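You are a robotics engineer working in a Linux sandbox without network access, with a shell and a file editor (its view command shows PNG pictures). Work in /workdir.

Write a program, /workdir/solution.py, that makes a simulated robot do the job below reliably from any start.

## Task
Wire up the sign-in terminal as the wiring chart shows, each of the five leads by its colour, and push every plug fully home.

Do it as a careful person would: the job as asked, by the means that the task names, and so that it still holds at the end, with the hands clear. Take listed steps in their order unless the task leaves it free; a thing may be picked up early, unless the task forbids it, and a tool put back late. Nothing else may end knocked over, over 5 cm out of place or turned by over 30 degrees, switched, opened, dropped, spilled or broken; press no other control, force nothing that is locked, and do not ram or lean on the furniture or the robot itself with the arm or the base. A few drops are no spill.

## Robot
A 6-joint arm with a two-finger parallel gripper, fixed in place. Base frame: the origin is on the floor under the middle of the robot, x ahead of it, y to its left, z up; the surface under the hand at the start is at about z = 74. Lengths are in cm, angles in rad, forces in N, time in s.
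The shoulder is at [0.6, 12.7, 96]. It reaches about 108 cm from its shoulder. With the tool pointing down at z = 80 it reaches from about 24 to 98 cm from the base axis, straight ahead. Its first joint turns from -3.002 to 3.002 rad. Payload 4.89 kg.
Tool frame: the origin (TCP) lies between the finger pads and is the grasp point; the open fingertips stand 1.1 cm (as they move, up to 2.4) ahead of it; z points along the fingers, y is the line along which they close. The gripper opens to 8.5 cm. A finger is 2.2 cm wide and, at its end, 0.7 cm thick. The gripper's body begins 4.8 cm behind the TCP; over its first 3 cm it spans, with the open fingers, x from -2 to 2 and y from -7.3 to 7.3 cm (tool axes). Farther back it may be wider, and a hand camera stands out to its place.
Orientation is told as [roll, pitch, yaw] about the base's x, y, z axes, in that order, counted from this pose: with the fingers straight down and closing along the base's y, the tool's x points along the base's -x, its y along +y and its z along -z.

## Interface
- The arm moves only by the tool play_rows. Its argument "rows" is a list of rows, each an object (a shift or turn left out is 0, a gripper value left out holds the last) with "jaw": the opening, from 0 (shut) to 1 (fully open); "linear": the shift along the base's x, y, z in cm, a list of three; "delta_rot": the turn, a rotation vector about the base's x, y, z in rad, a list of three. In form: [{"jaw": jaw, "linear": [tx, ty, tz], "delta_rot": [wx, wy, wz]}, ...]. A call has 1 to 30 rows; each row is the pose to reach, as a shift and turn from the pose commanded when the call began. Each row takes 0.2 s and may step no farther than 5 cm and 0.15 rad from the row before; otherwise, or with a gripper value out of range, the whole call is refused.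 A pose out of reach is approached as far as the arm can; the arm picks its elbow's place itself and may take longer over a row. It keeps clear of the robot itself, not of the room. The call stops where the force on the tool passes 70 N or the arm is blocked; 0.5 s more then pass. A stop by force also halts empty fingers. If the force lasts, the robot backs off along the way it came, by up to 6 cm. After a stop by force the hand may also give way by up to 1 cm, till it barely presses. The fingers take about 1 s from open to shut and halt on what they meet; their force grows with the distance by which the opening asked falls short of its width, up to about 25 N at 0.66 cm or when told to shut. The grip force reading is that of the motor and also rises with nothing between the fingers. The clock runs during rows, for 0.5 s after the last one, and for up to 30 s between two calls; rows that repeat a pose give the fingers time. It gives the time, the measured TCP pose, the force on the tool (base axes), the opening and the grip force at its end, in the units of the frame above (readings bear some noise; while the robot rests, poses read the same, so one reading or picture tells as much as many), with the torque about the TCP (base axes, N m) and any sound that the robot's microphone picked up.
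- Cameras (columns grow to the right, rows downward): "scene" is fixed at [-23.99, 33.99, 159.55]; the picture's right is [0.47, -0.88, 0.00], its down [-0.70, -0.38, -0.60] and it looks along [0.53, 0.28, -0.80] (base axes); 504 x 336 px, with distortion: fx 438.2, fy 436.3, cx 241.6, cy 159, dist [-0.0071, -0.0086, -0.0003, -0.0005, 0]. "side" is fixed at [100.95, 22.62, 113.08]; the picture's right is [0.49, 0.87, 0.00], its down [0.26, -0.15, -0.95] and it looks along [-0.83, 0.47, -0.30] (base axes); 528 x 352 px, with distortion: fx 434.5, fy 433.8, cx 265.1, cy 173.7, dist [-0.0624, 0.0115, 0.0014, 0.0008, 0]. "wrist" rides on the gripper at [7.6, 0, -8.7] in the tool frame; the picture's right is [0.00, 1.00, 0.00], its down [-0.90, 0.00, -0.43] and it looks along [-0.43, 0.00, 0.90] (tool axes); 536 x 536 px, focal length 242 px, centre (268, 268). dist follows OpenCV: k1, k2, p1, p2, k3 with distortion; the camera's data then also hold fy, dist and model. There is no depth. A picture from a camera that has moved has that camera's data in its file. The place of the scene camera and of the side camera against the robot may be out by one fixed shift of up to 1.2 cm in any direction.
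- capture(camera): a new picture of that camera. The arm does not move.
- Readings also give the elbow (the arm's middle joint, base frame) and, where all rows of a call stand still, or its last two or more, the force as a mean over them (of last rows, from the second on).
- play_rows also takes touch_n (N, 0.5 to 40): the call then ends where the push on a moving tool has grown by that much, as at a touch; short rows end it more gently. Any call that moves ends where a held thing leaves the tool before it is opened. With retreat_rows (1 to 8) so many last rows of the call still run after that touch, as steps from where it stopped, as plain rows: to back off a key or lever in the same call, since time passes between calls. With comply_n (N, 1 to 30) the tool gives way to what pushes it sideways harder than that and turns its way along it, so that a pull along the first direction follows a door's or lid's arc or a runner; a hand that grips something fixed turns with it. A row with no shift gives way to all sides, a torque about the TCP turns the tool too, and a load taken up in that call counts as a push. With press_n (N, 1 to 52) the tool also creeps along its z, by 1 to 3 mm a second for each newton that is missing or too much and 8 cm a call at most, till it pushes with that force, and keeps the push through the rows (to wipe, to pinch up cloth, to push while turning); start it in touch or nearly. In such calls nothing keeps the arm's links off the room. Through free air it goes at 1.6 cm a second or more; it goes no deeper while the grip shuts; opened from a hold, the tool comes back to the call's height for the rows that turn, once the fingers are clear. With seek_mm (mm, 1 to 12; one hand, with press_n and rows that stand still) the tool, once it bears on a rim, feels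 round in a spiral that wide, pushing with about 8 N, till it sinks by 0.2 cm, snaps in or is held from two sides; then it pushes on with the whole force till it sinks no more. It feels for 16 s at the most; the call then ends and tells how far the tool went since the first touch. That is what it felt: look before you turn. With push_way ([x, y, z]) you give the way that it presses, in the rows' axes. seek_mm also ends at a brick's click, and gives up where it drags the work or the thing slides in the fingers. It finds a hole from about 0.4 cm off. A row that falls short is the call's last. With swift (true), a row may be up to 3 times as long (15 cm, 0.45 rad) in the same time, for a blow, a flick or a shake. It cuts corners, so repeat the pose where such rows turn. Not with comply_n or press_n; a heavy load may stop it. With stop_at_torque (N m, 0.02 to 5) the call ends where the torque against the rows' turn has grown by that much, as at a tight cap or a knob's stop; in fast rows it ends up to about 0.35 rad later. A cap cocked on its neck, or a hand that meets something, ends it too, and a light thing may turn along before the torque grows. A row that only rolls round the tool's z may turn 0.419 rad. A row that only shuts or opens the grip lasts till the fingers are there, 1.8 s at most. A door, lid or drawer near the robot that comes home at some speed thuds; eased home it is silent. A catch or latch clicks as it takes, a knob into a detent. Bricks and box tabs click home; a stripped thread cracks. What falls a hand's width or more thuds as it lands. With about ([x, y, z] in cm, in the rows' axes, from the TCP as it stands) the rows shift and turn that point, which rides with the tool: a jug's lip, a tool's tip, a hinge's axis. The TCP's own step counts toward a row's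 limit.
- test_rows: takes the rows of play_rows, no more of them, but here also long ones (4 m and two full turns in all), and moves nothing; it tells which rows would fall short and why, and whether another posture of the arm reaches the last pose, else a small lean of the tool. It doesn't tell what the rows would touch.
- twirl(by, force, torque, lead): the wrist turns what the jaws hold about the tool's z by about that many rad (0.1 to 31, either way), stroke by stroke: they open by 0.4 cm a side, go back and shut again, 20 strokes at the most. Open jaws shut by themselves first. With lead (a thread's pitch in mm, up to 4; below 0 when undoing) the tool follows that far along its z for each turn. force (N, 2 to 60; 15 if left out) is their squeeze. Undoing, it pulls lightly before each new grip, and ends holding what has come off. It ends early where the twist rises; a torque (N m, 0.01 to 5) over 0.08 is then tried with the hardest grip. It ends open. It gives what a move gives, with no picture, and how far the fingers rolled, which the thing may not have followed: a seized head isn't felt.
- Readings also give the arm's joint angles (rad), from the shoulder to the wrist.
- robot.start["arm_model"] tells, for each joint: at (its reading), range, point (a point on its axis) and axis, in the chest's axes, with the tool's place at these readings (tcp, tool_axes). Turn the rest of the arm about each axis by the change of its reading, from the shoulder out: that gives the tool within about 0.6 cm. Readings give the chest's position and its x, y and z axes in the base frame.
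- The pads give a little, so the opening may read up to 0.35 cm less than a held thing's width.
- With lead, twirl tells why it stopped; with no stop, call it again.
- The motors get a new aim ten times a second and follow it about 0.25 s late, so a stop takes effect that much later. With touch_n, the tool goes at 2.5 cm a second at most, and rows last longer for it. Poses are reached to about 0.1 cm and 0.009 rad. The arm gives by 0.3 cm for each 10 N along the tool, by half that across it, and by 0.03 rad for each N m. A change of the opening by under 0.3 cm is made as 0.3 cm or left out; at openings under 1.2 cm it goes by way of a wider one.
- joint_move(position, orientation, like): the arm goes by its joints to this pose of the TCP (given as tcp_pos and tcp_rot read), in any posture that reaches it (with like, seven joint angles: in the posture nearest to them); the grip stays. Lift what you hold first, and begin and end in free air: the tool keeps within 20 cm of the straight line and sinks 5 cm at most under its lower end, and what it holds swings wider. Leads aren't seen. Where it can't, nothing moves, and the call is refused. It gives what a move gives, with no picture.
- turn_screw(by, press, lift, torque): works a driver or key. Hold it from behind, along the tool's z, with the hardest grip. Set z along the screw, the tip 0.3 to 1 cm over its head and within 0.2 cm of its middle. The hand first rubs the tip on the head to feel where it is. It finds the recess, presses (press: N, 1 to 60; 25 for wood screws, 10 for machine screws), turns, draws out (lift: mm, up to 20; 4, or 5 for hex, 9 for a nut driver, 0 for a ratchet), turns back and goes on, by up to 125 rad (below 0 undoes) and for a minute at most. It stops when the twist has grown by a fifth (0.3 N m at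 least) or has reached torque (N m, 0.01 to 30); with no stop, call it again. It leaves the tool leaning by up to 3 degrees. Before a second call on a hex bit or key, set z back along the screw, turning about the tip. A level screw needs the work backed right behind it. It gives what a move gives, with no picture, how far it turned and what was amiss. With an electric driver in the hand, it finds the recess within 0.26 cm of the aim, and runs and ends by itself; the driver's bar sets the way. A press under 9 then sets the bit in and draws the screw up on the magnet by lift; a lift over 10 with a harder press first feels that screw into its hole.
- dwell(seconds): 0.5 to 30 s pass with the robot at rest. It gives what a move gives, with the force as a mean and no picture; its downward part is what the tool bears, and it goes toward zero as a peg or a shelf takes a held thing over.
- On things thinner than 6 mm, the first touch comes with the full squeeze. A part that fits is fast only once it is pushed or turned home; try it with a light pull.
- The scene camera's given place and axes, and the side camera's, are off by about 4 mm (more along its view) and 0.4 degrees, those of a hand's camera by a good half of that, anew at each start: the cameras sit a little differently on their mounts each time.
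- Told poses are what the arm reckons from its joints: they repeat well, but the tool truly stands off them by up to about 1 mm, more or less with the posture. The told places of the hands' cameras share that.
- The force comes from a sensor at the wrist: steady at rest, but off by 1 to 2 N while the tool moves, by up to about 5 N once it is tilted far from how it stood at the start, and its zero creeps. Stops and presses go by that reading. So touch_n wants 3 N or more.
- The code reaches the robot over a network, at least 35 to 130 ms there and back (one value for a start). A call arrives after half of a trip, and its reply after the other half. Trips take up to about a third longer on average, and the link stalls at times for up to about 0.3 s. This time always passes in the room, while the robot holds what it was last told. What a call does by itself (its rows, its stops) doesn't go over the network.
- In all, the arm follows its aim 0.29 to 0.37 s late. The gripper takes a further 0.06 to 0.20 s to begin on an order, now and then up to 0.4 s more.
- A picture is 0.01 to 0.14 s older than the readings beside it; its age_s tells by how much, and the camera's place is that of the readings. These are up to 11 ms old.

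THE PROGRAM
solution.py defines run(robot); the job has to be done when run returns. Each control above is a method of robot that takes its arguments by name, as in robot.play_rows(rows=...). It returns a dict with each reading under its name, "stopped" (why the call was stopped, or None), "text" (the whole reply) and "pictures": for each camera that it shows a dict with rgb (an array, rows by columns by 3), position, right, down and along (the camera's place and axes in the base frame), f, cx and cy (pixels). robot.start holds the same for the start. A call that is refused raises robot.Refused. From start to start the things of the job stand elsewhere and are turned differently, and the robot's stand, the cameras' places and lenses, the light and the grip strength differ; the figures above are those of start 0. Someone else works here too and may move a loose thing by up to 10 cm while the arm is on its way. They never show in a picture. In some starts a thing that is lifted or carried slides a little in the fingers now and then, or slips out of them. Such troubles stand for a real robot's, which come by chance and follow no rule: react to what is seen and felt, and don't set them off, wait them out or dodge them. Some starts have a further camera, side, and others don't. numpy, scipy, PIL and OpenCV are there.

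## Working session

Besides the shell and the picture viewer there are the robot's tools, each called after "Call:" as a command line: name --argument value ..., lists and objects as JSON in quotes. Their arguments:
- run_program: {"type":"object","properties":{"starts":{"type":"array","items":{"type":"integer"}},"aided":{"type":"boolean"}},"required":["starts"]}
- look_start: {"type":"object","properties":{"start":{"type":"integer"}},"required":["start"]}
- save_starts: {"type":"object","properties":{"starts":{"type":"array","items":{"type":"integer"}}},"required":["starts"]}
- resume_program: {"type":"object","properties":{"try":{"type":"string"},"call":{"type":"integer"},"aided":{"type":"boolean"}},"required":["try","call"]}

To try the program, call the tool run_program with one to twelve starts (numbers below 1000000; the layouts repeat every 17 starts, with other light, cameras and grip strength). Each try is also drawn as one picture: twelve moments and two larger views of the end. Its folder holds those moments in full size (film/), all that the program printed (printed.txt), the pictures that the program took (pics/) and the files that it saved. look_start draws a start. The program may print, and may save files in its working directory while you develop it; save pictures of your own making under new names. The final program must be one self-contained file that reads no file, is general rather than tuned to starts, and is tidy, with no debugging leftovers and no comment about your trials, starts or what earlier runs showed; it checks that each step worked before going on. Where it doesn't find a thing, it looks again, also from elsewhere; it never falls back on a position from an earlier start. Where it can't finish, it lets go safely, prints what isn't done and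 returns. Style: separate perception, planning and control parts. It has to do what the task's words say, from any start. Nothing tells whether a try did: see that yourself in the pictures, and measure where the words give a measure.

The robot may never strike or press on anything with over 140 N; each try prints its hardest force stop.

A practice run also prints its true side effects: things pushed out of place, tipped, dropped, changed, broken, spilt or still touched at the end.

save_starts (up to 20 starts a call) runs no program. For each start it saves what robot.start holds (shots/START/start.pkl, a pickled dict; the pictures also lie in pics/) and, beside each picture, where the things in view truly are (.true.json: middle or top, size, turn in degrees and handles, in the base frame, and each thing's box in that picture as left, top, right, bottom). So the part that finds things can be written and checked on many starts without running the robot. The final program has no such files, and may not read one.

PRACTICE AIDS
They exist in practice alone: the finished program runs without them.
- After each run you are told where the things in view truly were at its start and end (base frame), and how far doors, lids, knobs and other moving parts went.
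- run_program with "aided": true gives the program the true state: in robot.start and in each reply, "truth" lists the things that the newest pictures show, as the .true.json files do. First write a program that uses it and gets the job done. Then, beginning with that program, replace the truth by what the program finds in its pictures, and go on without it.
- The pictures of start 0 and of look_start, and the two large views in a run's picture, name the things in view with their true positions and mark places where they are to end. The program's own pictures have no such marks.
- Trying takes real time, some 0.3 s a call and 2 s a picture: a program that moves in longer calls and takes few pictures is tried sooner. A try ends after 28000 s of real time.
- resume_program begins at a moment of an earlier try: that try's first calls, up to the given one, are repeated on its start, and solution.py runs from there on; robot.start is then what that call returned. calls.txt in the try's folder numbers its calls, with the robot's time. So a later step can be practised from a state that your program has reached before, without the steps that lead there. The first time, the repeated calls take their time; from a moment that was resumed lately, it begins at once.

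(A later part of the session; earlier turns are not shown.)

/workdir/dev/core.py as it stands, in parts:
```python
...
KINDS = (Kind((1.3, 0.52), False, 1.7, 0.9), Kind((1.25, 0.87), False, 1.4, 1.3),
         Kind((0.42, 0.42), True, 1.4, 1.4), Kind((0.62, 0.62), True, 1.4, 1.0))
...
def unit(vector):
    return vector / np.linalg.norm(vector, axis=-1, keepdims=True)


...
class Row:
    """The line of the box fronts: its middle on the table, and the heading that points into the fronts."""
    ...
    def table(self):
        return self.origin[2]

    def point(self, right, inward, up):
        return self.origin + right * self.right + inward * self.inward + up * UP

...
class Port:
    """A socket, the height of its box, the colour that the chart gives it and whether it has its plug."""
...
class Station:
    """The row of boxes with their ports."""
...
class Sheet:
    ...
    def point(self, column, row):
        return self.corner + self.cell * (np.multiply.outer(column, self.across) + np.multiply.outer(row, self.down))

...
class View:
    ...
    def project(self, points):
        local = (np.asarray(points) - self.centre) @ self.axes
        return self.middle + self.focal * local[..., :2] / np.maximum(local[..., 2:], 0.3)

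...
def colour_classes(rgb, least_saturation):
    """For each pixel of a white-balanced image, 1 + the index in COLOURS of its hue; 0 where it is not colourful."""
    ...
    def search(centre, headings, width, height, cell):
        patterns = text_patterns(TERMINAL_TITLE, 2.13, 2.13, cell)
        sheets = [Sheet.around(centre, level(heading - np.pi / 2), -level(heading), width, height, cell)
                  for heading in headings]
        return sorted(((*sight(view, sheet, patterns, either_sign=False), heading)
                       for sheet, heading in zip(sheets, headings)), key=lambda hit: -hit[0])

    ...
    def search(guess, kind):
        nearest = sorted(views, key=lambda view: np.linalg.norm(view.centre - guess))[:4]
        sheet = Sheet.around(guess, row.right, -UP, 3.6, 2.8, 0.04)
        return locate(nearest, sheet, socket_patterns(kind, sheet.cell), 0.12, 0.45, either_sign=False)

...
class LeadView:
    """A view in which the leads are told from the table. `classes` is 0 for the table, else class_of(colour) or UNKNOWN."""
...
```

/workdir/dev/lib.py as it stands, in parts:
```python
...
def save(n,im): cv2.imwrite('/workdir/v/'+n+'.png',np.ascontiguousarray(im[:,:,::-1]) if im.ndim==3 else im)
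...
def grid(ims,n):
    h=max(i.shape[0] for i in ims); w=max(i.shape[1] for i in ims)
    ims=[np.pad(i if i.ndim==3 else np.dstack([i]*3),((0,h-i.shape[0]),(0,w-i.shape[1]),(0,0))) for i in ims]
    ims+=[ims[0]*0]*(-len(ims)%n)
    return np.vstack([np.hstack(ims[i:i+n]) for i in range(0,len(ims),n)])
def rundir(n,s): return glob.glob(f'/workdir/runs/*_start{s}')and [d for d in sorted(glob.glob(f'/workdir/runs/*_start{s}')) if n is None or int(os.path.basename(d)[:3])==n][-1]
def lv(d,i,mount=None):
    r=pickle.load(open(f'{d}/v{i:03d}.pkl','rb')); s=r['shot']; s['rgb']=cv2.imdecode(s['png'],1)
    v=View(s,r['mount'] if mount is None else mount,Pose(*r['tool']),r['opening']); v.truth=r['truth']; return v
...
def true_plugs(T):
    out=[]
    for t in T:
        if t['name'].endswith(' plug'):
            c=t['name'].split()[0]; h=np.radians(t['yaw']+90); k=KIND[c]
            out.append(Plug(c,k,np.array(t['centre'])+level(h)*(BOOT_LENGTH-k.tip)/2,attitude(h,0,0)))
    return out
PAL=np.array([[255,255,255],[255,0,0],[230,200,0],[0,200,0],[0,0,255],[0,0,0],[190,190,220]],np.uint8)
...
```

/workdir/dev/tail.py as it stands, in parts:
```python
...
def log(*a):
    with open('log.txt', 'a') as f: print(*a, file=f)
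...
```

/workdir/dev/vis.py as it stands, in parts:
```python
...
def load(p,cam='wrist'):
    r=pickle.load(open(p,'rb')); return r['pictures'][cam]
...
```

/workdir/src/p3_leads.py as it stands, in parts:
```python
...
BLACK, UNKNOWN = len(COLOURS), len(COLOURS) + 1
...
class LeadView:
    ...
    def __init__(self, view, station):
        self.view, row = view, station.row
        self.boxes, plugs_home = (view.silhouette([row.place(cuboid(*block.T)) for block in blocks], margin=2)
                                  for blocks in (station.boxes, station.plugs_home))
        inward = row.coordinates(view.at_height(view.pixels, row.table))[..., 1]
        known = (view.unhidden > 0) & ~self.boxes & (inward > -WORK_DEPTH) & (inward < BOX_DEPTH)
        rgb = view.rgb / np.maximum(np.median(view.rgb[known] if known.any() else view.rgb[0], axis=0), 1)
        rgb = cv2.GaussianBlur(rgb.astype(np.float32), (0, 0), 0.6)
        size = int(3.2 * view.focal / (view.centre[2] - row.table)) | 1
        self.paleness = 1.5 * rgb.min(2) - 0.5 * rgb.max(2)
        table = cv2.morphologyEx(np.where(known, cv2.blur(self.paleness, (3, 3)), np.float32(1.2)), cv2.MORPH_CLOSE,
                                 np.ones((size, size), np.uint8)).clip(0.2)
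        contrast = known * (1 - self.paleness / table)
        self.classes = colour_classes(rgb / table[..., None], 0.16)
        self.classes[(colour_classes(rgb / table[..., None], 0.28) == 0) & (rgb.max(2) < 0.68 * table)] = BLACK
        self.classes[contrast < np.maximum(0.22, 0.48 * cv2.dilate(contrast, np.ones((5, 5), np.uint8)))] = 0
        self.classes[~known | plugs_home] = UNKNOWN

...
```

Call:
resume_program --try "009_start0" --call 163 --aided true

```text
start 0: the program ran to its end; ended at 418 s after 104 calls; force stops 0; side effects: sign red lead a is still touched; picture: runs/014_start0/film.png
truly, at the start (base frame, cm): blue lead middle [12.9, 71.0, 74.3]; blue plug middle [33.2, 63.8, 74.6], turned -115.0 degrees; blue plug middle [-8.6, 74.2, 74.6], turned 77.0 degrees; red lead middle [37.7, 58.5, 74.2]; red plug middle [16.1, 53.3, 74.6], turned 104.0 degrees; red plug middle [59.1, 64.1, 74.6], turned -69.0 degrees; green lead middle [23.4, 71.6, 74.4]; green plug middle [45.5, 72.3, 74.6], turned -89.0 degrees; green plug middle [3.2, 63.9, 74.7], turned 132.0 degrees; yellow lead middle [28.5, 61.6, 74.2]; yellow plug middle [6.2, 60.0, 74.6], turned 94.0 degrees; yellow plug middle [50.8, 63.7, 74.6], turned -83.0 degrees; black lead middle [25.7, 67.7, 74.2]; black plug middle [47.7, 67.1, 74.6], turned -91.0 degrees; black plug middle [3.5, 68.2, 74.6], turned 87.0 degrees; blue tray middle [69.0, 7.0, 75.7], turned -90.0 degrees
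truly, at the end (base frame, cm): blue lead middle [13.0, 70.8, 74.3]; blue plug middle [33.6, 63.7, 74.7], turned -122.0 degrees; blue plug middle [-8.8, 74.2, 74.6], turned 80.0 degrees; red lead middle [21.3, 61.7, 74.6]; red plug middle [6.6, 73.8, 76.6], turned 0.0 degrees; red plug middle [42.7, 58.8, 74.6], turned -85.0 degrees; green lead middle [25.9, 58.5, 74.5]; green plug middle [47.2, 53.1, 74.6], turned -82.0 degrees; green plug middle [4.8, 65.7, 74.6], turned 80.0 degrees; yellow lead middle [32.4, 58.4, 74.4]; yellow plug middle [16.5, 64.4, 74.7], turned 37.0 degrees; yellow plug middle [52.7, 64.5, 74.6], turned -70.0 degrees; black lead middle [35.4, 65.5, 74.6]; black plug middle [49.6, 66.6, 74.6], turned 52.0 degrees; black plug middle [36.5, 66.5, 74.9], turned 166.0 degrees; wiring chart middle [22.5, 97.0, 88.7], turned 3.0 degrees
```

Call:
resume_program --try "009_start0" --call 96 --aided true

```text
start 0: the program ran to its end; ended at 314 s after 112 calls; force stops 0; side effects: sign black lead b is still touched; picture: runs/015_start0/film.png
truly, at the start (base frame, cm): blue lead middle [12.9, 71.0, 74.3]; blue plug middle [33.2, 63.8, 74.6], turned -115.0 degrees; blue plug middle [-8.6, 74.2, 74.6], turned 77.0 degrees; red lead middle [37.7, 58.5, 74.2]; red plug middle [16.1, 53.3, 74.6], turned 104.0 degrees; red plug middle [59.1, 64.1, 74.6], turned -69.0 degrees; green lead middle [23.4, 71.6, 74.4]; green plug middle [45.5, 72.3, 74.6], turned -89.0 degrees; green plug middle [3.2, 63.9, 74.7], turned 132.0 degrees; yellow lead middle [28.5, 61.6, 74.2]; yellow plug middle [6.2, 60.0, 74.6], turned 94.0 degrees; yellow plug middle [50.8, 63.7, 74.6], turned -83.0 degrees; black lead middle [25.7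, 67.7, 74.2]; black plug middle [47.7, 67.1, 74.6], turned -91.0 degrees; black plug middle [3.5, 68.2, 74.6], turned 87.0 degrees; blue tray middle [69.0, 7.0, 75.7], turned -90.0 degrees
truly, at the end (base frame, cm): blue lead middle [13.0, 70.7, 74.3]; blue plug middle [33.6, 63.7, 74.7], turned -122.0 degrees; blue plug middle [-8.7, 74.2, 74.6], turned 78.0 degrees; red lead middle [37.7, 58.3, 74.2]; red plug middle [16.1, 53.3, 74.6], turned 104.0 degrees; red plug middle [59.1, 64.1, 74.6], turned -69.0 degrees; green lead middle [24.7, 53.4, 74.5]; green plug middle [43.4, 54.2, 74.6], turned -35.0 degrees; green plug middle [5.5, 63.7, 74.6], turned 68.0 degrees; yellow lead middle [28.5, 61.4, 74.2]; yellow plug middle [6.2, 60.0, 74.6], turned 94.0 degrees; yellow plug middle [50.8, 63.6, 74.6], turned -81.0 degrees; black lead middle [35.7, 67.6, 75.7]; black plug middle [48.9, 66.5, 74.7], turned 36.0 degrees; black plug middle [35.7, 73.6, 76.7], turned 0.0 degrees; wiring chart middle [22.5, 97.0, 88.7], turned 3.0 degrees
```

```bash
cd /workdir && for i in 014 015; do cut -c1-220 runs/${i}_start0/log.txt; echo; done
```

```text
0 0 -0.04/1 0.06/2 0.11/3 0.22/6 0.26/8 0.36/8 0.42/11 [-0.01 -0.38 -0.01] F [0.7, -11.0, 1.2] [6.6, 75.0, 77.0] 90
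0.15 0 -0.07/0 0.03/0 0.02/5 0.03/8 0.04/11 [ 0.19 -0.76  0.03] F [0.3, -11.4, 2.8] [6.8, 74.6, 77.0] 91
-0.15 0 -0.08/1 0.00/2 0.09/2 0.22/4 0.29/6 0.30/8 0.40/9 [-0.03 -0.4   0.01] F [1.9, -9.3, 0.9] [6.5, 75.0, 77.0] 90
0 0.15 -0.09/1 0.02/1 0.04/4 0.05/8 0.06/12 [-0.02 -0.74  0.27] F [0.4, -12.1, 2.0] [6.5, 74.6, 77.2] 90
0 -0.15 -0.11/0 0.00/0 0.08/1 0.22/5 0.25/6 0.27/8 0.38/9 [-0.03 -0.42 -0.08] F [0.4, -9.3, 4.0] [6.6, 75.0, 76.9] 92
0.25 0 -0.05/0 0.02/1 0.03/5 0.04/7 0.05/12 [ 0.23 -0.75  0.04] F [0.5, -11.5, 1.3] [6.8, 74.6, 77.0] 91
-0.25 0 -0.13/1 0.01/0 0.05/3 0.06/7 0.08/11 [-0.27 -0.72 -0.02] F [0.8, -11.3, 2.5] [6.3, 74.7, 77.0] 91
0 0.25 -0.09/0 0.01/2 0.04/5 0.04/8 0.06/12 [ 0.07 -0.74  0.34] F [1.0, -12.1, 1.6] [6.6, 74.6, 77.3] 91
0 -0.25 -0.09/1 0.02/2 0.13/3 0.17/4 0.25/6 0.30/9 [-0.   -0.5  -0.08] F [2.0, -9.0, 4.4] [6.6, 74.9, 76.9] 92
0.4 0 -0.12/1 -0.01/1 0.01/5 0.02/8 0.04/13 [ 0.4  -0.76  0.04] F [0.6, -12.7, 1.7] [7.0, 74.6, 77.0] 92
0 0.4 -0.09/1 0.03/1 0.04/5 0.05/8 0.06/12 [ 0.03 -0.74  0.41] F [1.0, -11.8, 2.1] [6.6, 74.6, 77.4] 91
0 -0.4 -0.02/1 0.04/2 0.05/5 0.05/8 0.07/11 [-0.06 -0.73 -0.44] F [1.1, -11.3, 2.8] [6.5, 74.6, 76.6] 91

0 0 -0.06/1 0.04/2 0.11/4 0.20/6 0.28/7 0.29/8 0.40/9 [-0.02 -0.5  -0.03] F [-1.2, -9.0, 0.3] [35.6, 75.0, 77.0] 90
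0.15 0 -0.08/0 0.05/1 0.11/2 0.13/5 0.18/6 0.27/9 [ 0.01 -0.63  0.01] F [-3.1, -8.7, -1.1] [35.7, 74.9, 77.0] 89
-0.15 0 -0.05/1 0.00/6 0.07/3 0.10/5 0.29/4 0.30/6 0.38/7 0.46/10 [-0.08 -0.44 -0.02] F [3.2, -10.2, 0.8] [35.6, 75.0, 77.0] 89
0 0.15 -0.06/1 0.03/1 0.07/3 0.19/4 0.25/4 0.32/7 0.44/8 0.49/10 [-0.04 -0.41  0.07] F [-0.5, -10.4, -0.8] [35.6, 75.0, 77.1] 88
0 -0.15 -0.08/1 0.00/1 0.05/3 0.10/5 0.20/5 0.26/7 0.41/8 0.47/11 [-0.01 -0.43 -0.02] F [-0.8, -10.9, 4.0] [35.6, 75.1, 77.0] 89
0.25 0 -0.08/0 0.00/-0 0.04/4 0.05/7 0.05/12 [ 0.29 -0.85  0.06] F [-1.0, -12.5, 3.3] [36.0, 74.6, 77.1] 89
-0.25 0 -0.09/1 0.06/0 0.11/2 0.21/4 0.28/6 0.30/9 [-0.04 -0.6  -0.01] F [4.0, -8.7, 0.6] [35.6, 74.9, 77.0] 89
0 0.25 -0.09/1 0.01/1 0.03/4 0.14/5 0.20/5 0.31/7 0.44/7 0.49/10 [-0.04 -0.41  0.08] F [0.2, -9.9, -2.4] [35.6, 75.0, 77.1] 87
0 -0.25 -0.07/1 0.00/0 0.05/4 0.08/7 0.09/10 [ 0.   -0.81 -0.22] F [1.1, -9.6, 1.4] [35.7, 74.6, 76.8] 88
0.4 0 -0.16/0 -0.03/0 0.02/3 0.05/7 0.06/12 [ 0.36 -0.84  0.07] F [-0.2, -11.7, 1.4] [36.0, 74.6, 77.1] 88
0 0.4 -0.09/0 -0.01/0 0.05/3 0.06/7 0.07/10 [ 0.01 -0.83  0.41] F [1.0, -10.2, 1.1] [35.7, 74.6, 77.4] 87
0 -0.4 -0.12/1 -0.05/1 0.06/2 0.07/9 [ 0.04 -0.83 -0.45] F [0.6, -8.7, 0.9] [35.7, 74.6, 76.6] 88
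```

```bash
cd /workdir/dev && cat > t6.py <<'E'
from lib import *
d=rundir(9,0)
ims=[]
for i,c in ((29,'black'),(91,'black'),(41,'yellow'),(111,'yellow'),(48,'red'),(118,'red'),(57,'green'),(64,'green')):
    v=lv(d,i)
    p=min([p for p in true_plugs(v.truth) if p.colour==c],key=lambda p:np.linalg.norm(p.centre-v.tool.position))
    c=v.project(p.centre).round().astype(int)
    ims.append(cv2.resize(v.rgb[c[1]-40:c[1]+40,c[0]-30:c[0]+30],None,fx=4,fy=4,interpolation=cv2.INTER_CUBIC))
for i,c in ((28,'black'),(90,'black'),(40,'yellow'),(110,'yellow'),(47,'red'),(117,'red'),(56,'green'),(63,'green')):
    v=lv(d,i)
    p=min([p for p in true_plugs(v.truth) if p.colour==c],key=lambda p:np.linalg.norm(p.centre-v.centre))
    c=v.project(p.centre).round().astype(int)
    ims.append(cv2.resize(v.rgb[c[1]-30:c[1]+30,c[0]-40:c[0]+40],None,fx=4,fy=4,interpolation=cv2.INTER_CUBIC))
save('a',np.vstack([np.pad(grid(ims[:8],8)[:,:1280],((0,0),(0,0),(0,0))),grid(ims[8:],4)]))
E
python t6.py
```

```text
(no output)
```

View /workdir/v/a.png

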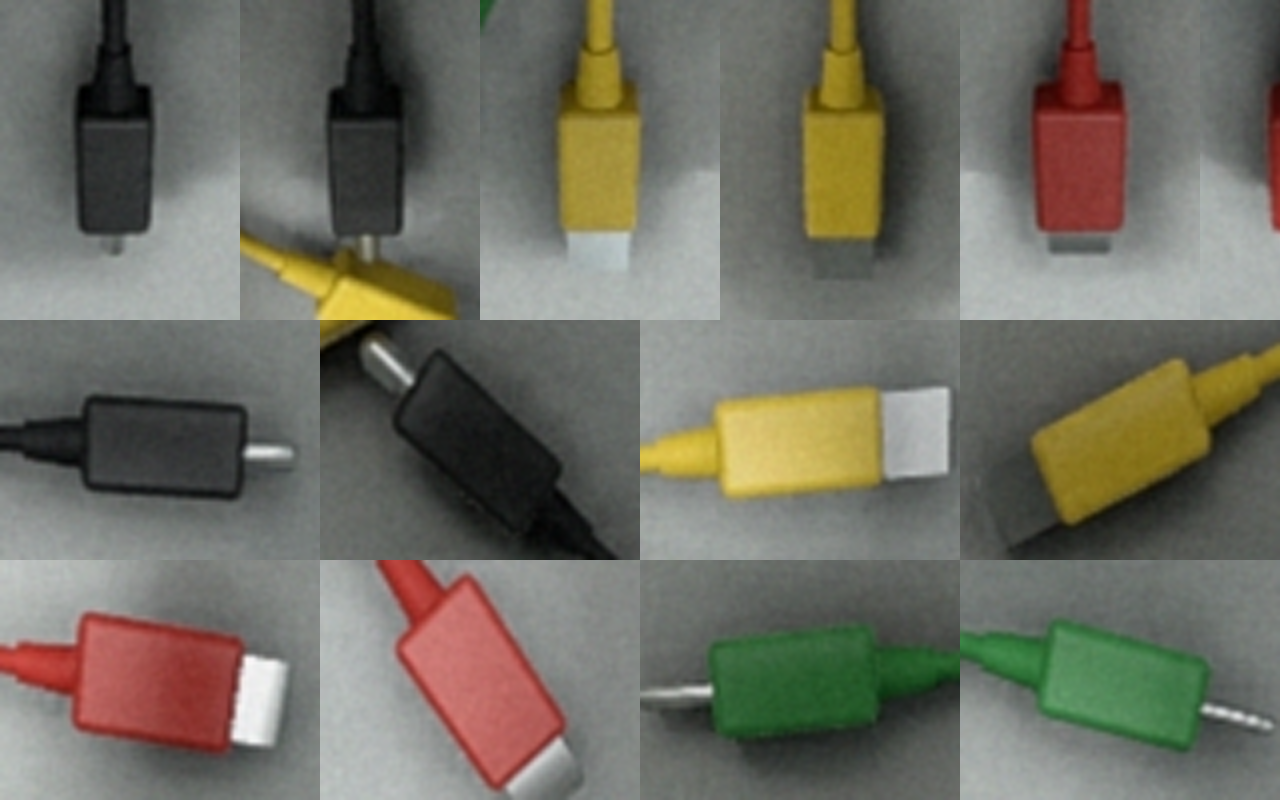

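```bash
cd /workdir/dev && cat > t7.py <<'E'
from lib import *
d=rundir(9,9)
prev=None
for i in range(120,380):
    try: r=pickle.load(open(f'{d}/v{i:03d}.pkl','rb'))
    except: break
    T=[(t['centre'],t['yaw'],t.get('tilt')) for t in r['truth'] if t['name']=='black plug']
    if len(T)==2 and (prev is None or np.abs(np.array([t[0] for t in T])-np.array([t[0] for t in prev])).max()>0.5): print(i,T); prev=T
E
python t7.py; grep -A12 -E "TASK.*POWER" ../runs/009_start9/log.txt | grep -vE "last|inhand" | cut -c1-150 | sed 's/np.float64//g; s/array//g' | head -70
```

```text
120 [([66.0, 51.8, 74.6], -48.0, 90), ([24.7, 49.1, 74.6], 57.0, 90)]
123 [([67.8, 58.3, 74.6], -61.0, 90), ([26.8, 49.3, 74.6], 60.0, 90)]
129 [([72.7, 60.4, 74.6], 1.0, 90), ([55.7, 56.5, 78.9], 0.0, 87)]
130 [([72.7, 60.1, 74.6], 6.0, 90), ([55.6, 65.5, 77.1], 0.0, 87)]
135 [([71.1, 54.0, 74.6], -19.0, 90), ([55.6, 65.5, 77.1], 0.0, 88)]
141 [([81.3, 56.5, 79.1], 0.0, 91), ([55.6, 65.5, 77.1], 0.0, 88)]
142 [([83.2, 52.6, 74.7], -36.0, 84), ([55.6, 65.5, 77.1], 0.0, 88)]
150 [([78.3, 50.0, 74.6], -58.0, 88), ([55.6, 65.5, 77.1], 0.0, 88)]
181 [([73.8, 47.2, 74.6], -70.0, 92), ([55.6, 65.5, 77.0], -1.0, 89)]
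200 [([68.4, 43.2, 74.6], -52.0, 90), ([55.6, 65.5, 77.0], -1.0, 89)]
206 [([69.2, 43.7, 74.6], -51.0, 90), ([55.6, 65.5, 77.0], -1.0, 89)]
223 [([70.7, 44.9, 74.6], -62.0, 90), ([55.6, 65.5, 77.0], -1.0, 89)]
229 [([55.8, 40.0, 74.6], -82.0, 90), ([55.6, 65.5, 77.0], -1.0, 89)]
250 [([59.4, 37.3, 74.6], -78.0, 90), ([55.6, 65.5, 77.0], -1.0, 89)]
261 [([60.7, 40.6, 74.6], -60.0, 90), ([55.6, 65.5, 77.0], -1.0, 90)]
267 [([54.9, 42.2, 74.6], -78.0, 90), ([55.6, 65.5, 77.0], -1.0, 90)]
293 [([48.6, 41.0, 74.6], -105.0, 90), ([55.6, 65.5, 77.0], -1.0, 90)]
320 [([50.8, 45.0, 74.6], -77.0, 90), ([55.6, 65.5, 77.0], -1.0, 90)]
344 [([51.1, 43.1, 74.6], -107.0, 90), ([62.4, 64.3, 74.8], -6.0, 89)]
357 [([40.2, 45.0, 74.6], -127.0, 90), ([55.8, 63.5, 74.7], -40.0, 90)]
374 [([39.9, 45.1, 74.6], -121.0, 90), ([49.1, 55.9, 74.7], -42.0, 90)]
TASK t96 v21 POWER DRAW black [-20.2  -2.4   0.6] h165 r-2 roll-10 s0.99 seen 10 of 10 setbacks 1
  drawplan 20 end [-20.2  -2.4   0.6] (([-15.2,  -4.1,   2.6]), (2.79), ([-19.4, -19.6,   2.6]), (1.59))
  drawplan 5 end [-20.2  -2.4   0.6] (([-15.4,  -4.1,   2.6]), (2.79), ([-19.6, -19.6,   2.6]), (1.59))
  grasp True lean0.00 roll-0.15 open1.6 off [-0.01  0.01 -0.  ] w 0.29 30.8 F [-0.1, -0.5, 0.1]
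  draw_out True
TASK t135 v26 BADGE PRINTER DRAW blue [-36.6  -5.3   0.5] h171 r-0 roll-8 s1.00 seen 10 of 10 setbacks 1
  drawplan 9 end [-36.6  -5.3   0.5] (([-31.7,  -6. ,   2.6]), (2.97), ([-23.9, -13.7,   2.6]), (2.39))
  drawplan 3 end [-36.6  -5.3   0.5] (([-31.1,  -6.2,   2.5]), (2.97), ([-31.1, -17.2,   2.5]), (1.82))
  grasp True lean0.00 roll-0.00 open1.6 off [ 0.04 -0.    0.01] w 0.32 27.7 F [-0.2, 0.1, 0.1]
  draw_out True
TASK t173 v31 BADGE PRINTER connect blue [-33.1 -11.8   0.6] h106 r-1 roll6 s1.00 seen 10 of 10 setbacks 1
  close blue [-33.  -11.9   0.8] h108 r-11 roll4 s1.00 err [ 0.02 -0.05 -0.09] h0 tilt 79 size [1.7, 1.2, 4.7] cov/beside [0, 0]
--
TASK t281 v54 POWER PACK connect black [16.2 -9.3  0.6] h3 r-0 roll10 s0.99 seen 9 of 9 setbacks 4
  close black [16.1 -9.3  0.5] h2 r-0 roll10 s0.86 err [ 0.07  0.05 -0.12] h0 tilt 90 size [1.4, 1.2, 4.8] cov/beside [0, 1]
  drawplan 9 end [16.1 -9.3  0.5] (([ 5.4, -9.1,  2.5]), (0.0), ([  9.6, -24.5,   2.5]), (1.2))
  drawplan 7 end [16.1 -9.3  0.5] (([ 5.2, -9.1,  2.5]), (0.0), ([  9.4, -24.6,   2.5]), (1.2))
  grasp True lean0.00 roll0.00 open1.6 off [0.02 0.05 0.05] w 0.32 30.1 F [0.3, -1.1, 1.0]
  draw_out True
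  take None
TASK t328 v62 PRINTER connect blue [  4.6 -12.5   0.6] h7 r-1 roll5 s1.00 seen 9 of 9 setbacks 5
  close blue [  4.5 -12.4   0.5] h7 r0 roll7 s1.00 err [ 0.03  0.1  -0.04] h-0 tilt 90 size [1.7, 1.2, 4.7] cov/beside [0, 1]
  grasp True lean0.23 roll0.00 open2.9 off [0.   0.07 0.  ] w 1.68 30.5 F [0.6, -1.7, 0.9]
  take x-0.32 z2.71 lean12.6 s1.00
--
TASK t725 v125 POWER connect black [-19.2 -17.6   0.6] h149 r0 roll0 s0.80 seen 6 of 6 setbacks 5
  close black [-19.2 -17.6   0.6] h149 r3 roll-2 s0.85 err [ 0.03 -0.1   0.06] h-1 tilt 90 size [1.4, 1.2, 4.8] cov/beside [0, 1]
  grasp True lean0.28 roll0.00 open2.6 off [0.02 0.05 0.06] w 1.39 30.6 F [-0.3, 0.2, 1.2]
  take x-0.30 z2.73 lean12.4 s0.85
  held t748 v130 x-0.31 z2.85 lean19.0 s0.58 w 1.39 F [-0.2, -0.9, 0.5]
  touch [ 0.03 -0.55 -0.04]
  press True [0.07 0.65 0.23] F [-0.8, -1.9, 0.4] ['the tool went since the first touch: [0.01, 1.16, 0.23]', 'heard: snap', 'stopped in row 5: it san
  insert True
TASK t766 v132 POWER PACK DRAW black [26.7 -6.7  0.5] h94 r-1 roll-7 s1.00 seen 5 of 5 setbacks 4
  drawplan 11 end [26.7 -6.7  0.5] (([ 27.1, -11.5,   2.5]), (1.57), ([ 22.1, -16.4,   2.5]), (0.94))
  drawplan 6 end [26.7 -6.7  0.5] (([ 27.1, -11.5,   2.5]), (1.57), ([ 22.2, -16.5,   2.5]), (0.93))
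  grasp True lean0.00 roll-0.00 open1.6 off [-0.06  0.01 -0.05] w 0.29 30.4 F [0.1, 0.2, 0.7]
  draw_out True
TASK t801 v137 POWER PACK connect black [ 25.2 -12.7   0.6] h70 r-0 roll-2 s0.99 seen 5 of 5 setbacks 4
  close black [ 25.1 -12.9   0.6] h70 r-2 roll-2 s0.93 err [ 0.05 -0.04 -0.01] h-1 tilt 90 size [1.4, 1.2, 4.8] cov/beside [0, 0]
  grasp True lean0.52 roll0.00 open2.6 off [-0.02 -0.01 -0.03] w 1.39 31.0 F [0.3, -0.9, 2.3]
  take x-0.17 z2.66 lean31.6 s0.93
  held t823 v142 x-0.21 z2.64 lean32.0 s0.17 w 1.39 F [-0.9, -0.3, 1.7]
  lay_down
TASK t836 v144 POWER PACK connect black [ 37.3 -14.2   0.6] h54 r-2 roll-6 s0.99 seen 5 of 5 setbacks 5
  close black [ 37.2 -14.3   0.7] h54 r-7 roll-6 s0.86 err [ 0.06 -0.02  0.04] h-0 tilt 84 size [1.4, 1.2, 4.8] cov/beside [0, 1]
  drawplan 11 end [ 37.2 -14.3   0.7] (([ 24.7, -21.7,   2.5]), (0.17), ([ 17.9, -19.8,   2.5]), (-0.11))
  drawplan 5 end [ 37.2 -14.3   0.7] (([ 25.1, -21.6,   2.5]), (0.0), ([ 18.1, -21.7,   2.5]), (-0.2))
  grasp True lean0.00 roll0.00 open1.6 off [ 0.04  0.02 -0.02] w 0.35 31.1 F [0.1, 0.0, 1.4]
  draw_out True
  take None
TASK t881 v152 POWER PACK DRAW black [ 32.3 -16.9   0.6] h31 r-1 roll1 s1.00 seen 5 of 5 setbacks 6
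  drawplan 7 end [ 32.3 -16.9   0.6] (([ 24.5, -21.4,   2.5]), (0.35), ([  3.2, -15.7,   2.5]), (-0.35))
  drawplan 1 end [ 32.3 -16.9   0.6] None
  draw_out False
TASK t896 v157 POWER PACK connect black [ 32.3 -16.9   0.6] h31 r-1 roll1 s1.00 seen 5 of 5 setbacks 7
  close black [ 32.2 -16.9   0.5] h32 r-2 roll10 s0.92 err [ 0.02  0.07 -0.04] h-0 tilt 88 size [1.4, 1.2, 4.8] cov/beside [0, 1]
  drawplan 6 end [ 32.2 -16.9   0.5] (([ 24.3, -21.4,   2.5]), (0.35), ([ 10.5, -29.4,   2.5]), (0.35))
  drawplan 1 end [ 32.2 -16.9   0.5] None
  draw_out False
  take None
TASK t918 v165 POWER PACK connect black [ 32.3 -16.9   0.6] h31 r-1 roll1 s1.00 seen 5 of 5 setbacks 8
  close black [ 32.2 -16.9   0.6] h32 r-2 roll10 s0.86 err [ 0.01  0.03 -0.02] h0 tilt 88 size [1.4, 1.2, 4.8] cov/beside [0, 1]
  drawplan 7 end [ 32.2 -16.9   0.6] (([ 19. , -24. ,   2.5]), (0.17), ([ 12.2, -22.2,   2.5]), (-0.09))
  drawplan 3 end [ 32.2 -16.9   0.6] (([ 10.7, -19.8,   2.5]), (-1.05), ([ -3.2, -11.8,   2.5]), (-1.38))
  grasp True lean0.00 roll0.00 open1.6 off [ 0.01 -0.03 -0.03] w 0.23 30.6 F [-0.4, -0.5, 1.5]
  draw_out False
  take None
TASK t963 v173 DOOR CHIME DRAW green [19.1 -0.8  0.6] h167 r1 roll-0 s0.97 seen 5 of 5 setbacks 9
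  drawplan 19 end [19.1 -0.8  0.6] (([25.4, -4. ,  2.8]), (2.62), ([ 36.7, -15.3,   2.8]), (2.29))
```

```bash
cd /workdir && grep -A8 -E "TASK.* v(33[0-9]|34[0-6]) " runs/009_start9/log.txt | cut -c1-170 | sed 's/np.float64//g; s/array//g' | head -24; cd dev; cat > t6.py <<'E'
from lib import *
d=rundir(9,9)
save('a',grid([lv(d,i).rgb for i in (336,339,341,344)],2))
E
python t6.py
```

```text
TASK t1827 v330 DOOR CHIME connect green [ 11.2 -13.1   0.6] h176 r2 roll-14 s0.88 seen 5 of 5 setbacks 34
  close green [ 11.3 -13.    0.4] h176 r1 roll-14 s0.80 err [-0.12  0.01 -0.31] h-26 tilt 90 size [1.4, 1.2, 5.2] cov/beside [0, 0]
  last [ 0.01  0.02 -0.  ] s0.53
  grasp True lean0.34 roll0.00 open2.6 off [-0.02 -0.01  0.1 ] w 1.19 31.0 F [-1.1, 0.3, 1.6]
  take None
TASK t1857 v336 POWER PACK DRAW black [  4.7 -21.9   0.6] h13 r-0 roll-1 s0.93 seen 5 of 5 setbacks 35
  drawplan 10 end [  4.7 -21.9   0.6] (([ 3.4, -9.8,  2.5]), (0.52), ([ 24.6, -15.5,   2.5]), (-0.68))
  drawplan 9 end [  4.7 -21.9   0.6] (([ 4.3, -9. ,  2.5]), (0.7), ([ 25.6, -14.7,   2.5]), (-0.5))
  grasp True lean0.00 roll0.00 open1.6 off [ 0.04  0.03 -0.05] w 0.23 30.6 F [0.0, 0.0, 1.2]
  draw_out False
TASK t1888 v341 POWER PACK DRAW black [  5.6 -21.6   0.7] h19 r0 roll0 s0.70 seen 5 of 5 setbacks 36
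  drawplan 10 end [  5.6 -21.6   0.7] (([  2.4, -10.1,   2.5]), (3.49), ([ 23.7, -15.8,   2.5]), (2.29))
  drawplan 6 end [  5.6 -21.6   0.7] (([  2.1, -10.2,   2.5]), (3.49), ([ 23.4, -15.9,   2.5]), (2.29))
  grasp True lean0.00 roll-0.00 open1.6 off [ 0.05  0.01 -0.05] w 0.29 31.0 F [-0.2, -0.3, 1.4]
   move short [69.43 51.08 78.  ] 2.29 at [57.57 54.44 78.04] stopped in row 11: the force on the tool changed by as much as was asked; the commanded pose now lies on the
  draw_out False
   move short [ 67.05  52.97 101.72] 1.57 at [ 67.32  52.46 102.18] None [] [-0.5, 0.3, 0.5]
TASK t1926 v346 NET DRAW yellow [ -9.6 -18.2   1. ] h155 r1 roll4 s0.81 seen 5 of 5 setbacks 37
  drawplan 19 end [ -9.6 -18.2   1. ] (([ -5.2, -20.3,   2.5]), (2.62), ([ -3.4, -27.1,   2.5]), (1.99))
  drawplan 5 end [ -9.6 -18.2   1. ] (([ -5.4, -20.1,   2.5]), (2.62), ([ -3.5, -26.9,   2.5]), (1.96))
  grasp True lean0.00 roll-0.00 open1.6 off [0.01 0.01 0.02] w 0.32 31.1 F [-0.3, -1.5, 1.5]
  draw_out True
TASK t1961 v351 POWER PACK connect black [  5.1 -23.9   0.7] h-16 r1 roll1 s0.96 seen 5 of 5 setbacks 38
  close black [  5.1 -23.9   0.6] h-17 r-0 roll4 s0.99 err [ 0.04 -0.01  0.05] h-0 tilt 90 size [1.4, 1.2, 4.8] cov/beside [0, 1]
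```

View /workdir/v/a.png

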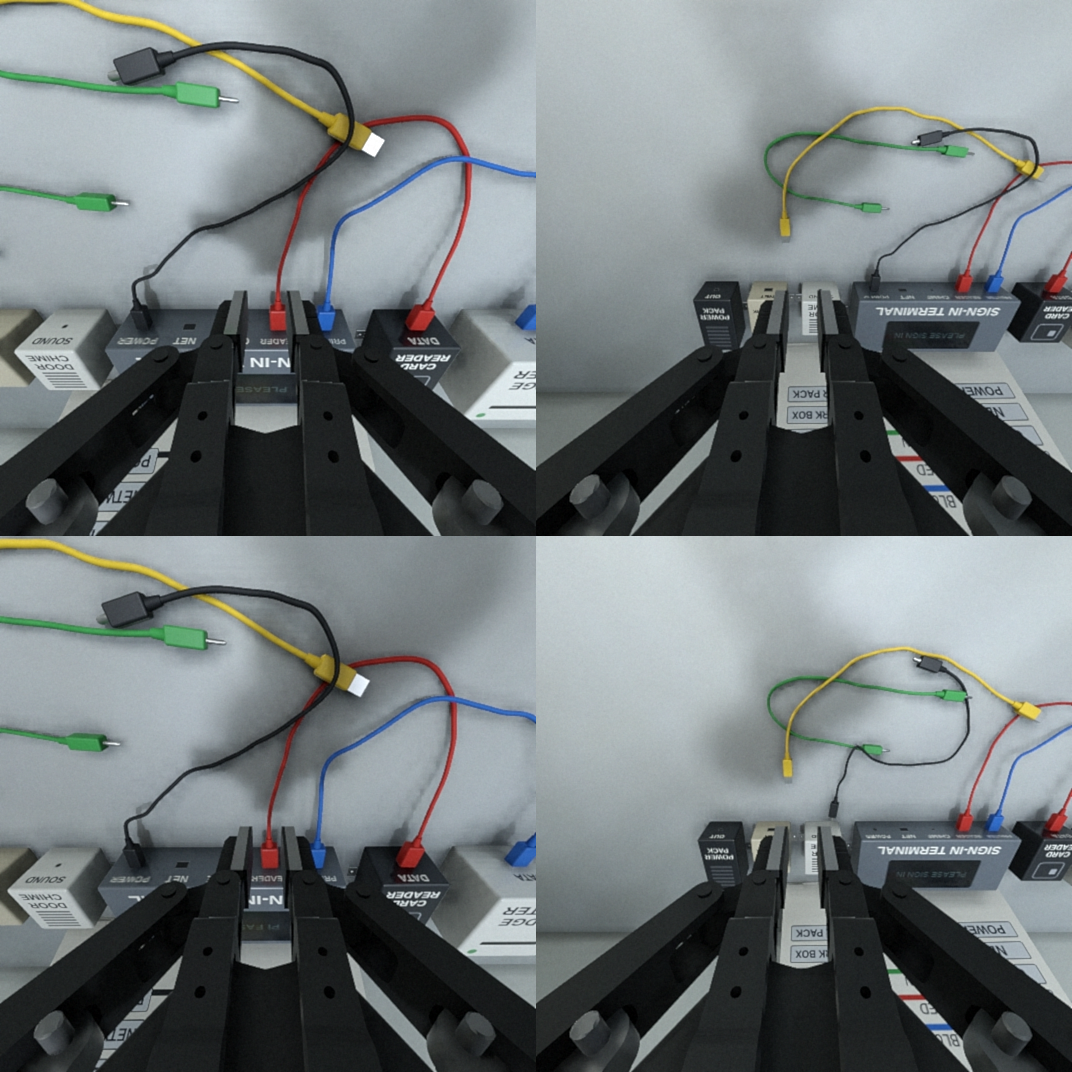

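```bash
cd /workdir/dev && cat >> lib.py <<'E'
def station_of(d,filled=()):
    o,h,ps=pickle.load(open(d+'/station.pkl','rb'))
    return Station(Row(o,h),[Port(n,p,KINDS[k],bh,c,n in filled) for n,p,k,bh,c in ps])
import re
def closes(d):
    """(first view number, colour, row coords, line) of each close look in a log"""
    out=[]; L=open(d+'/log.txt').read().split('\n')
    for a,b in zip(L,L[1:]):
        if a.startswith('TASK') and b.startswith('  close'):
            out.append((int(re.search(r' v(\d+) ',a)[1]),b.split()[1],np.array(re.search(r'\[(.*?)\]',b)[1].split(),float),b))
    return out
E
cat > t6.py <<'E'
from lib import *
ims=[]
for s in (0,9):
  d=rundir(9,s); st=station_of(d)
  for i,c,uvw,line in [x for x in closes(d) if not x[3].endswith('[0, 0]')][:9]:
    lvs=[LeadView(lv(d,j),st) for j in range(i,i+3)]
    place=st.row.place(uvw)
    above=max(lvs,key=lambda l:unit(l.view.centre-place)[2]); v=above.view
    q=v.project(place).round().astype(int)
    a=v.rgb[q[1]-35:q[1]+35,q[0]-35:q[0]+35]; b=PAL[above.classes][q[1]-35:q[1]+35,q[0]-35:q[0]+35]
    im=cv2.resize(np.hstack([a,b]),None,fx=3,fy=3,interpolation=cv2.INTER_NEAREST)
    cv2.putText(im,f'{s}:{i} '+line[-6:],(3,14),0,.5,(255,0,255),1)
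    ims.append(im)
save('a',grid(ims,3))
E
python t6.py
```

```text
(no output)
```

View /workdir/v/a.png

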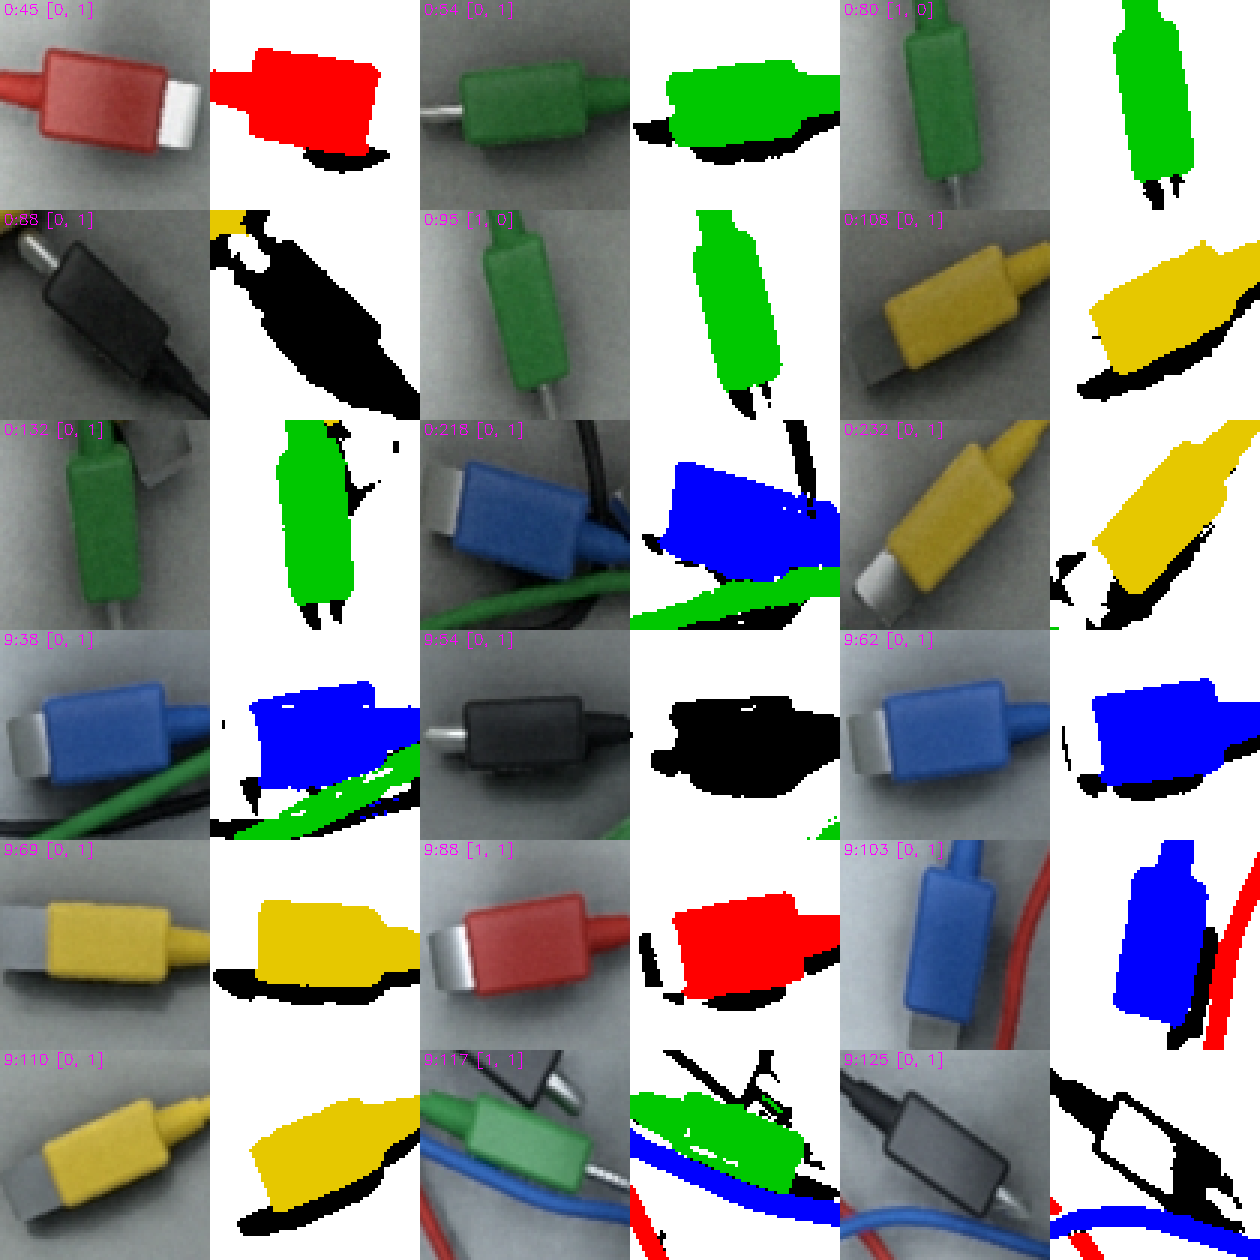

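```bash
cd /workdir && python - <<'E'
import re
p='src/p3_leads.py'; s=open(p).read()
s=s.replace("""        self.classes[(colour_classes(rgb / table[..., None], 0.28) == 0) & (rgb.max(2) < 0.68 * table)] = BLACK
""","""        self.brightness = rgb.max(2) / table
        self.classes[(colour_classes(rgb / table[..., None], 0.28) == 0) & (self.brightness < 0.68)] = BLACK
""")
open(p,'w').write(s)
E
cd dev; cat > t6.py <<'E'
from lib import *
ims=[]
for s,idx in ((0,(54,88,108,216,232)),(9,(38,54,69,103,125,337,342))):
  d=rundir(9,s); st=station_of(d); C={x[0]:x for x in closes(d)}
  for i in idx:
    lvs=[LeadView(lv(d,j),st) for j in range(i,i+3) if i in C] or [LeadView(lv(d,i),st)]
    place=st.row.place(C[i][2]) if i in C else st.row.point(0,-12,0)
    above=max(lvs,key=lambda l:unit(l.view.centre-place)[2]); v=above.view
    q=v.project(place).round().astype(int); sl=np.s_[q[1]-50:q[1]+50,q[0]-50:q[0]+50]
    B=above.brightness; m=above.classes==BLACK
    o=v.rgb.copy(); o[m]=(0,255,255); o[m&(B<.55)]=(255,255,0); o[m&(B<.47)]=(255,0,0); o[m&(B<.4)]=(0,0,255)
    ims.append(cv2.resize(np.hstack([v.rgb[sl],o[sl]]),None,fx=2,fy=2,interpolation=cv2.INTER_NEAREST))
save('a',grid(ims,3))
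E
python t6.py
```

```text
(no output)
```

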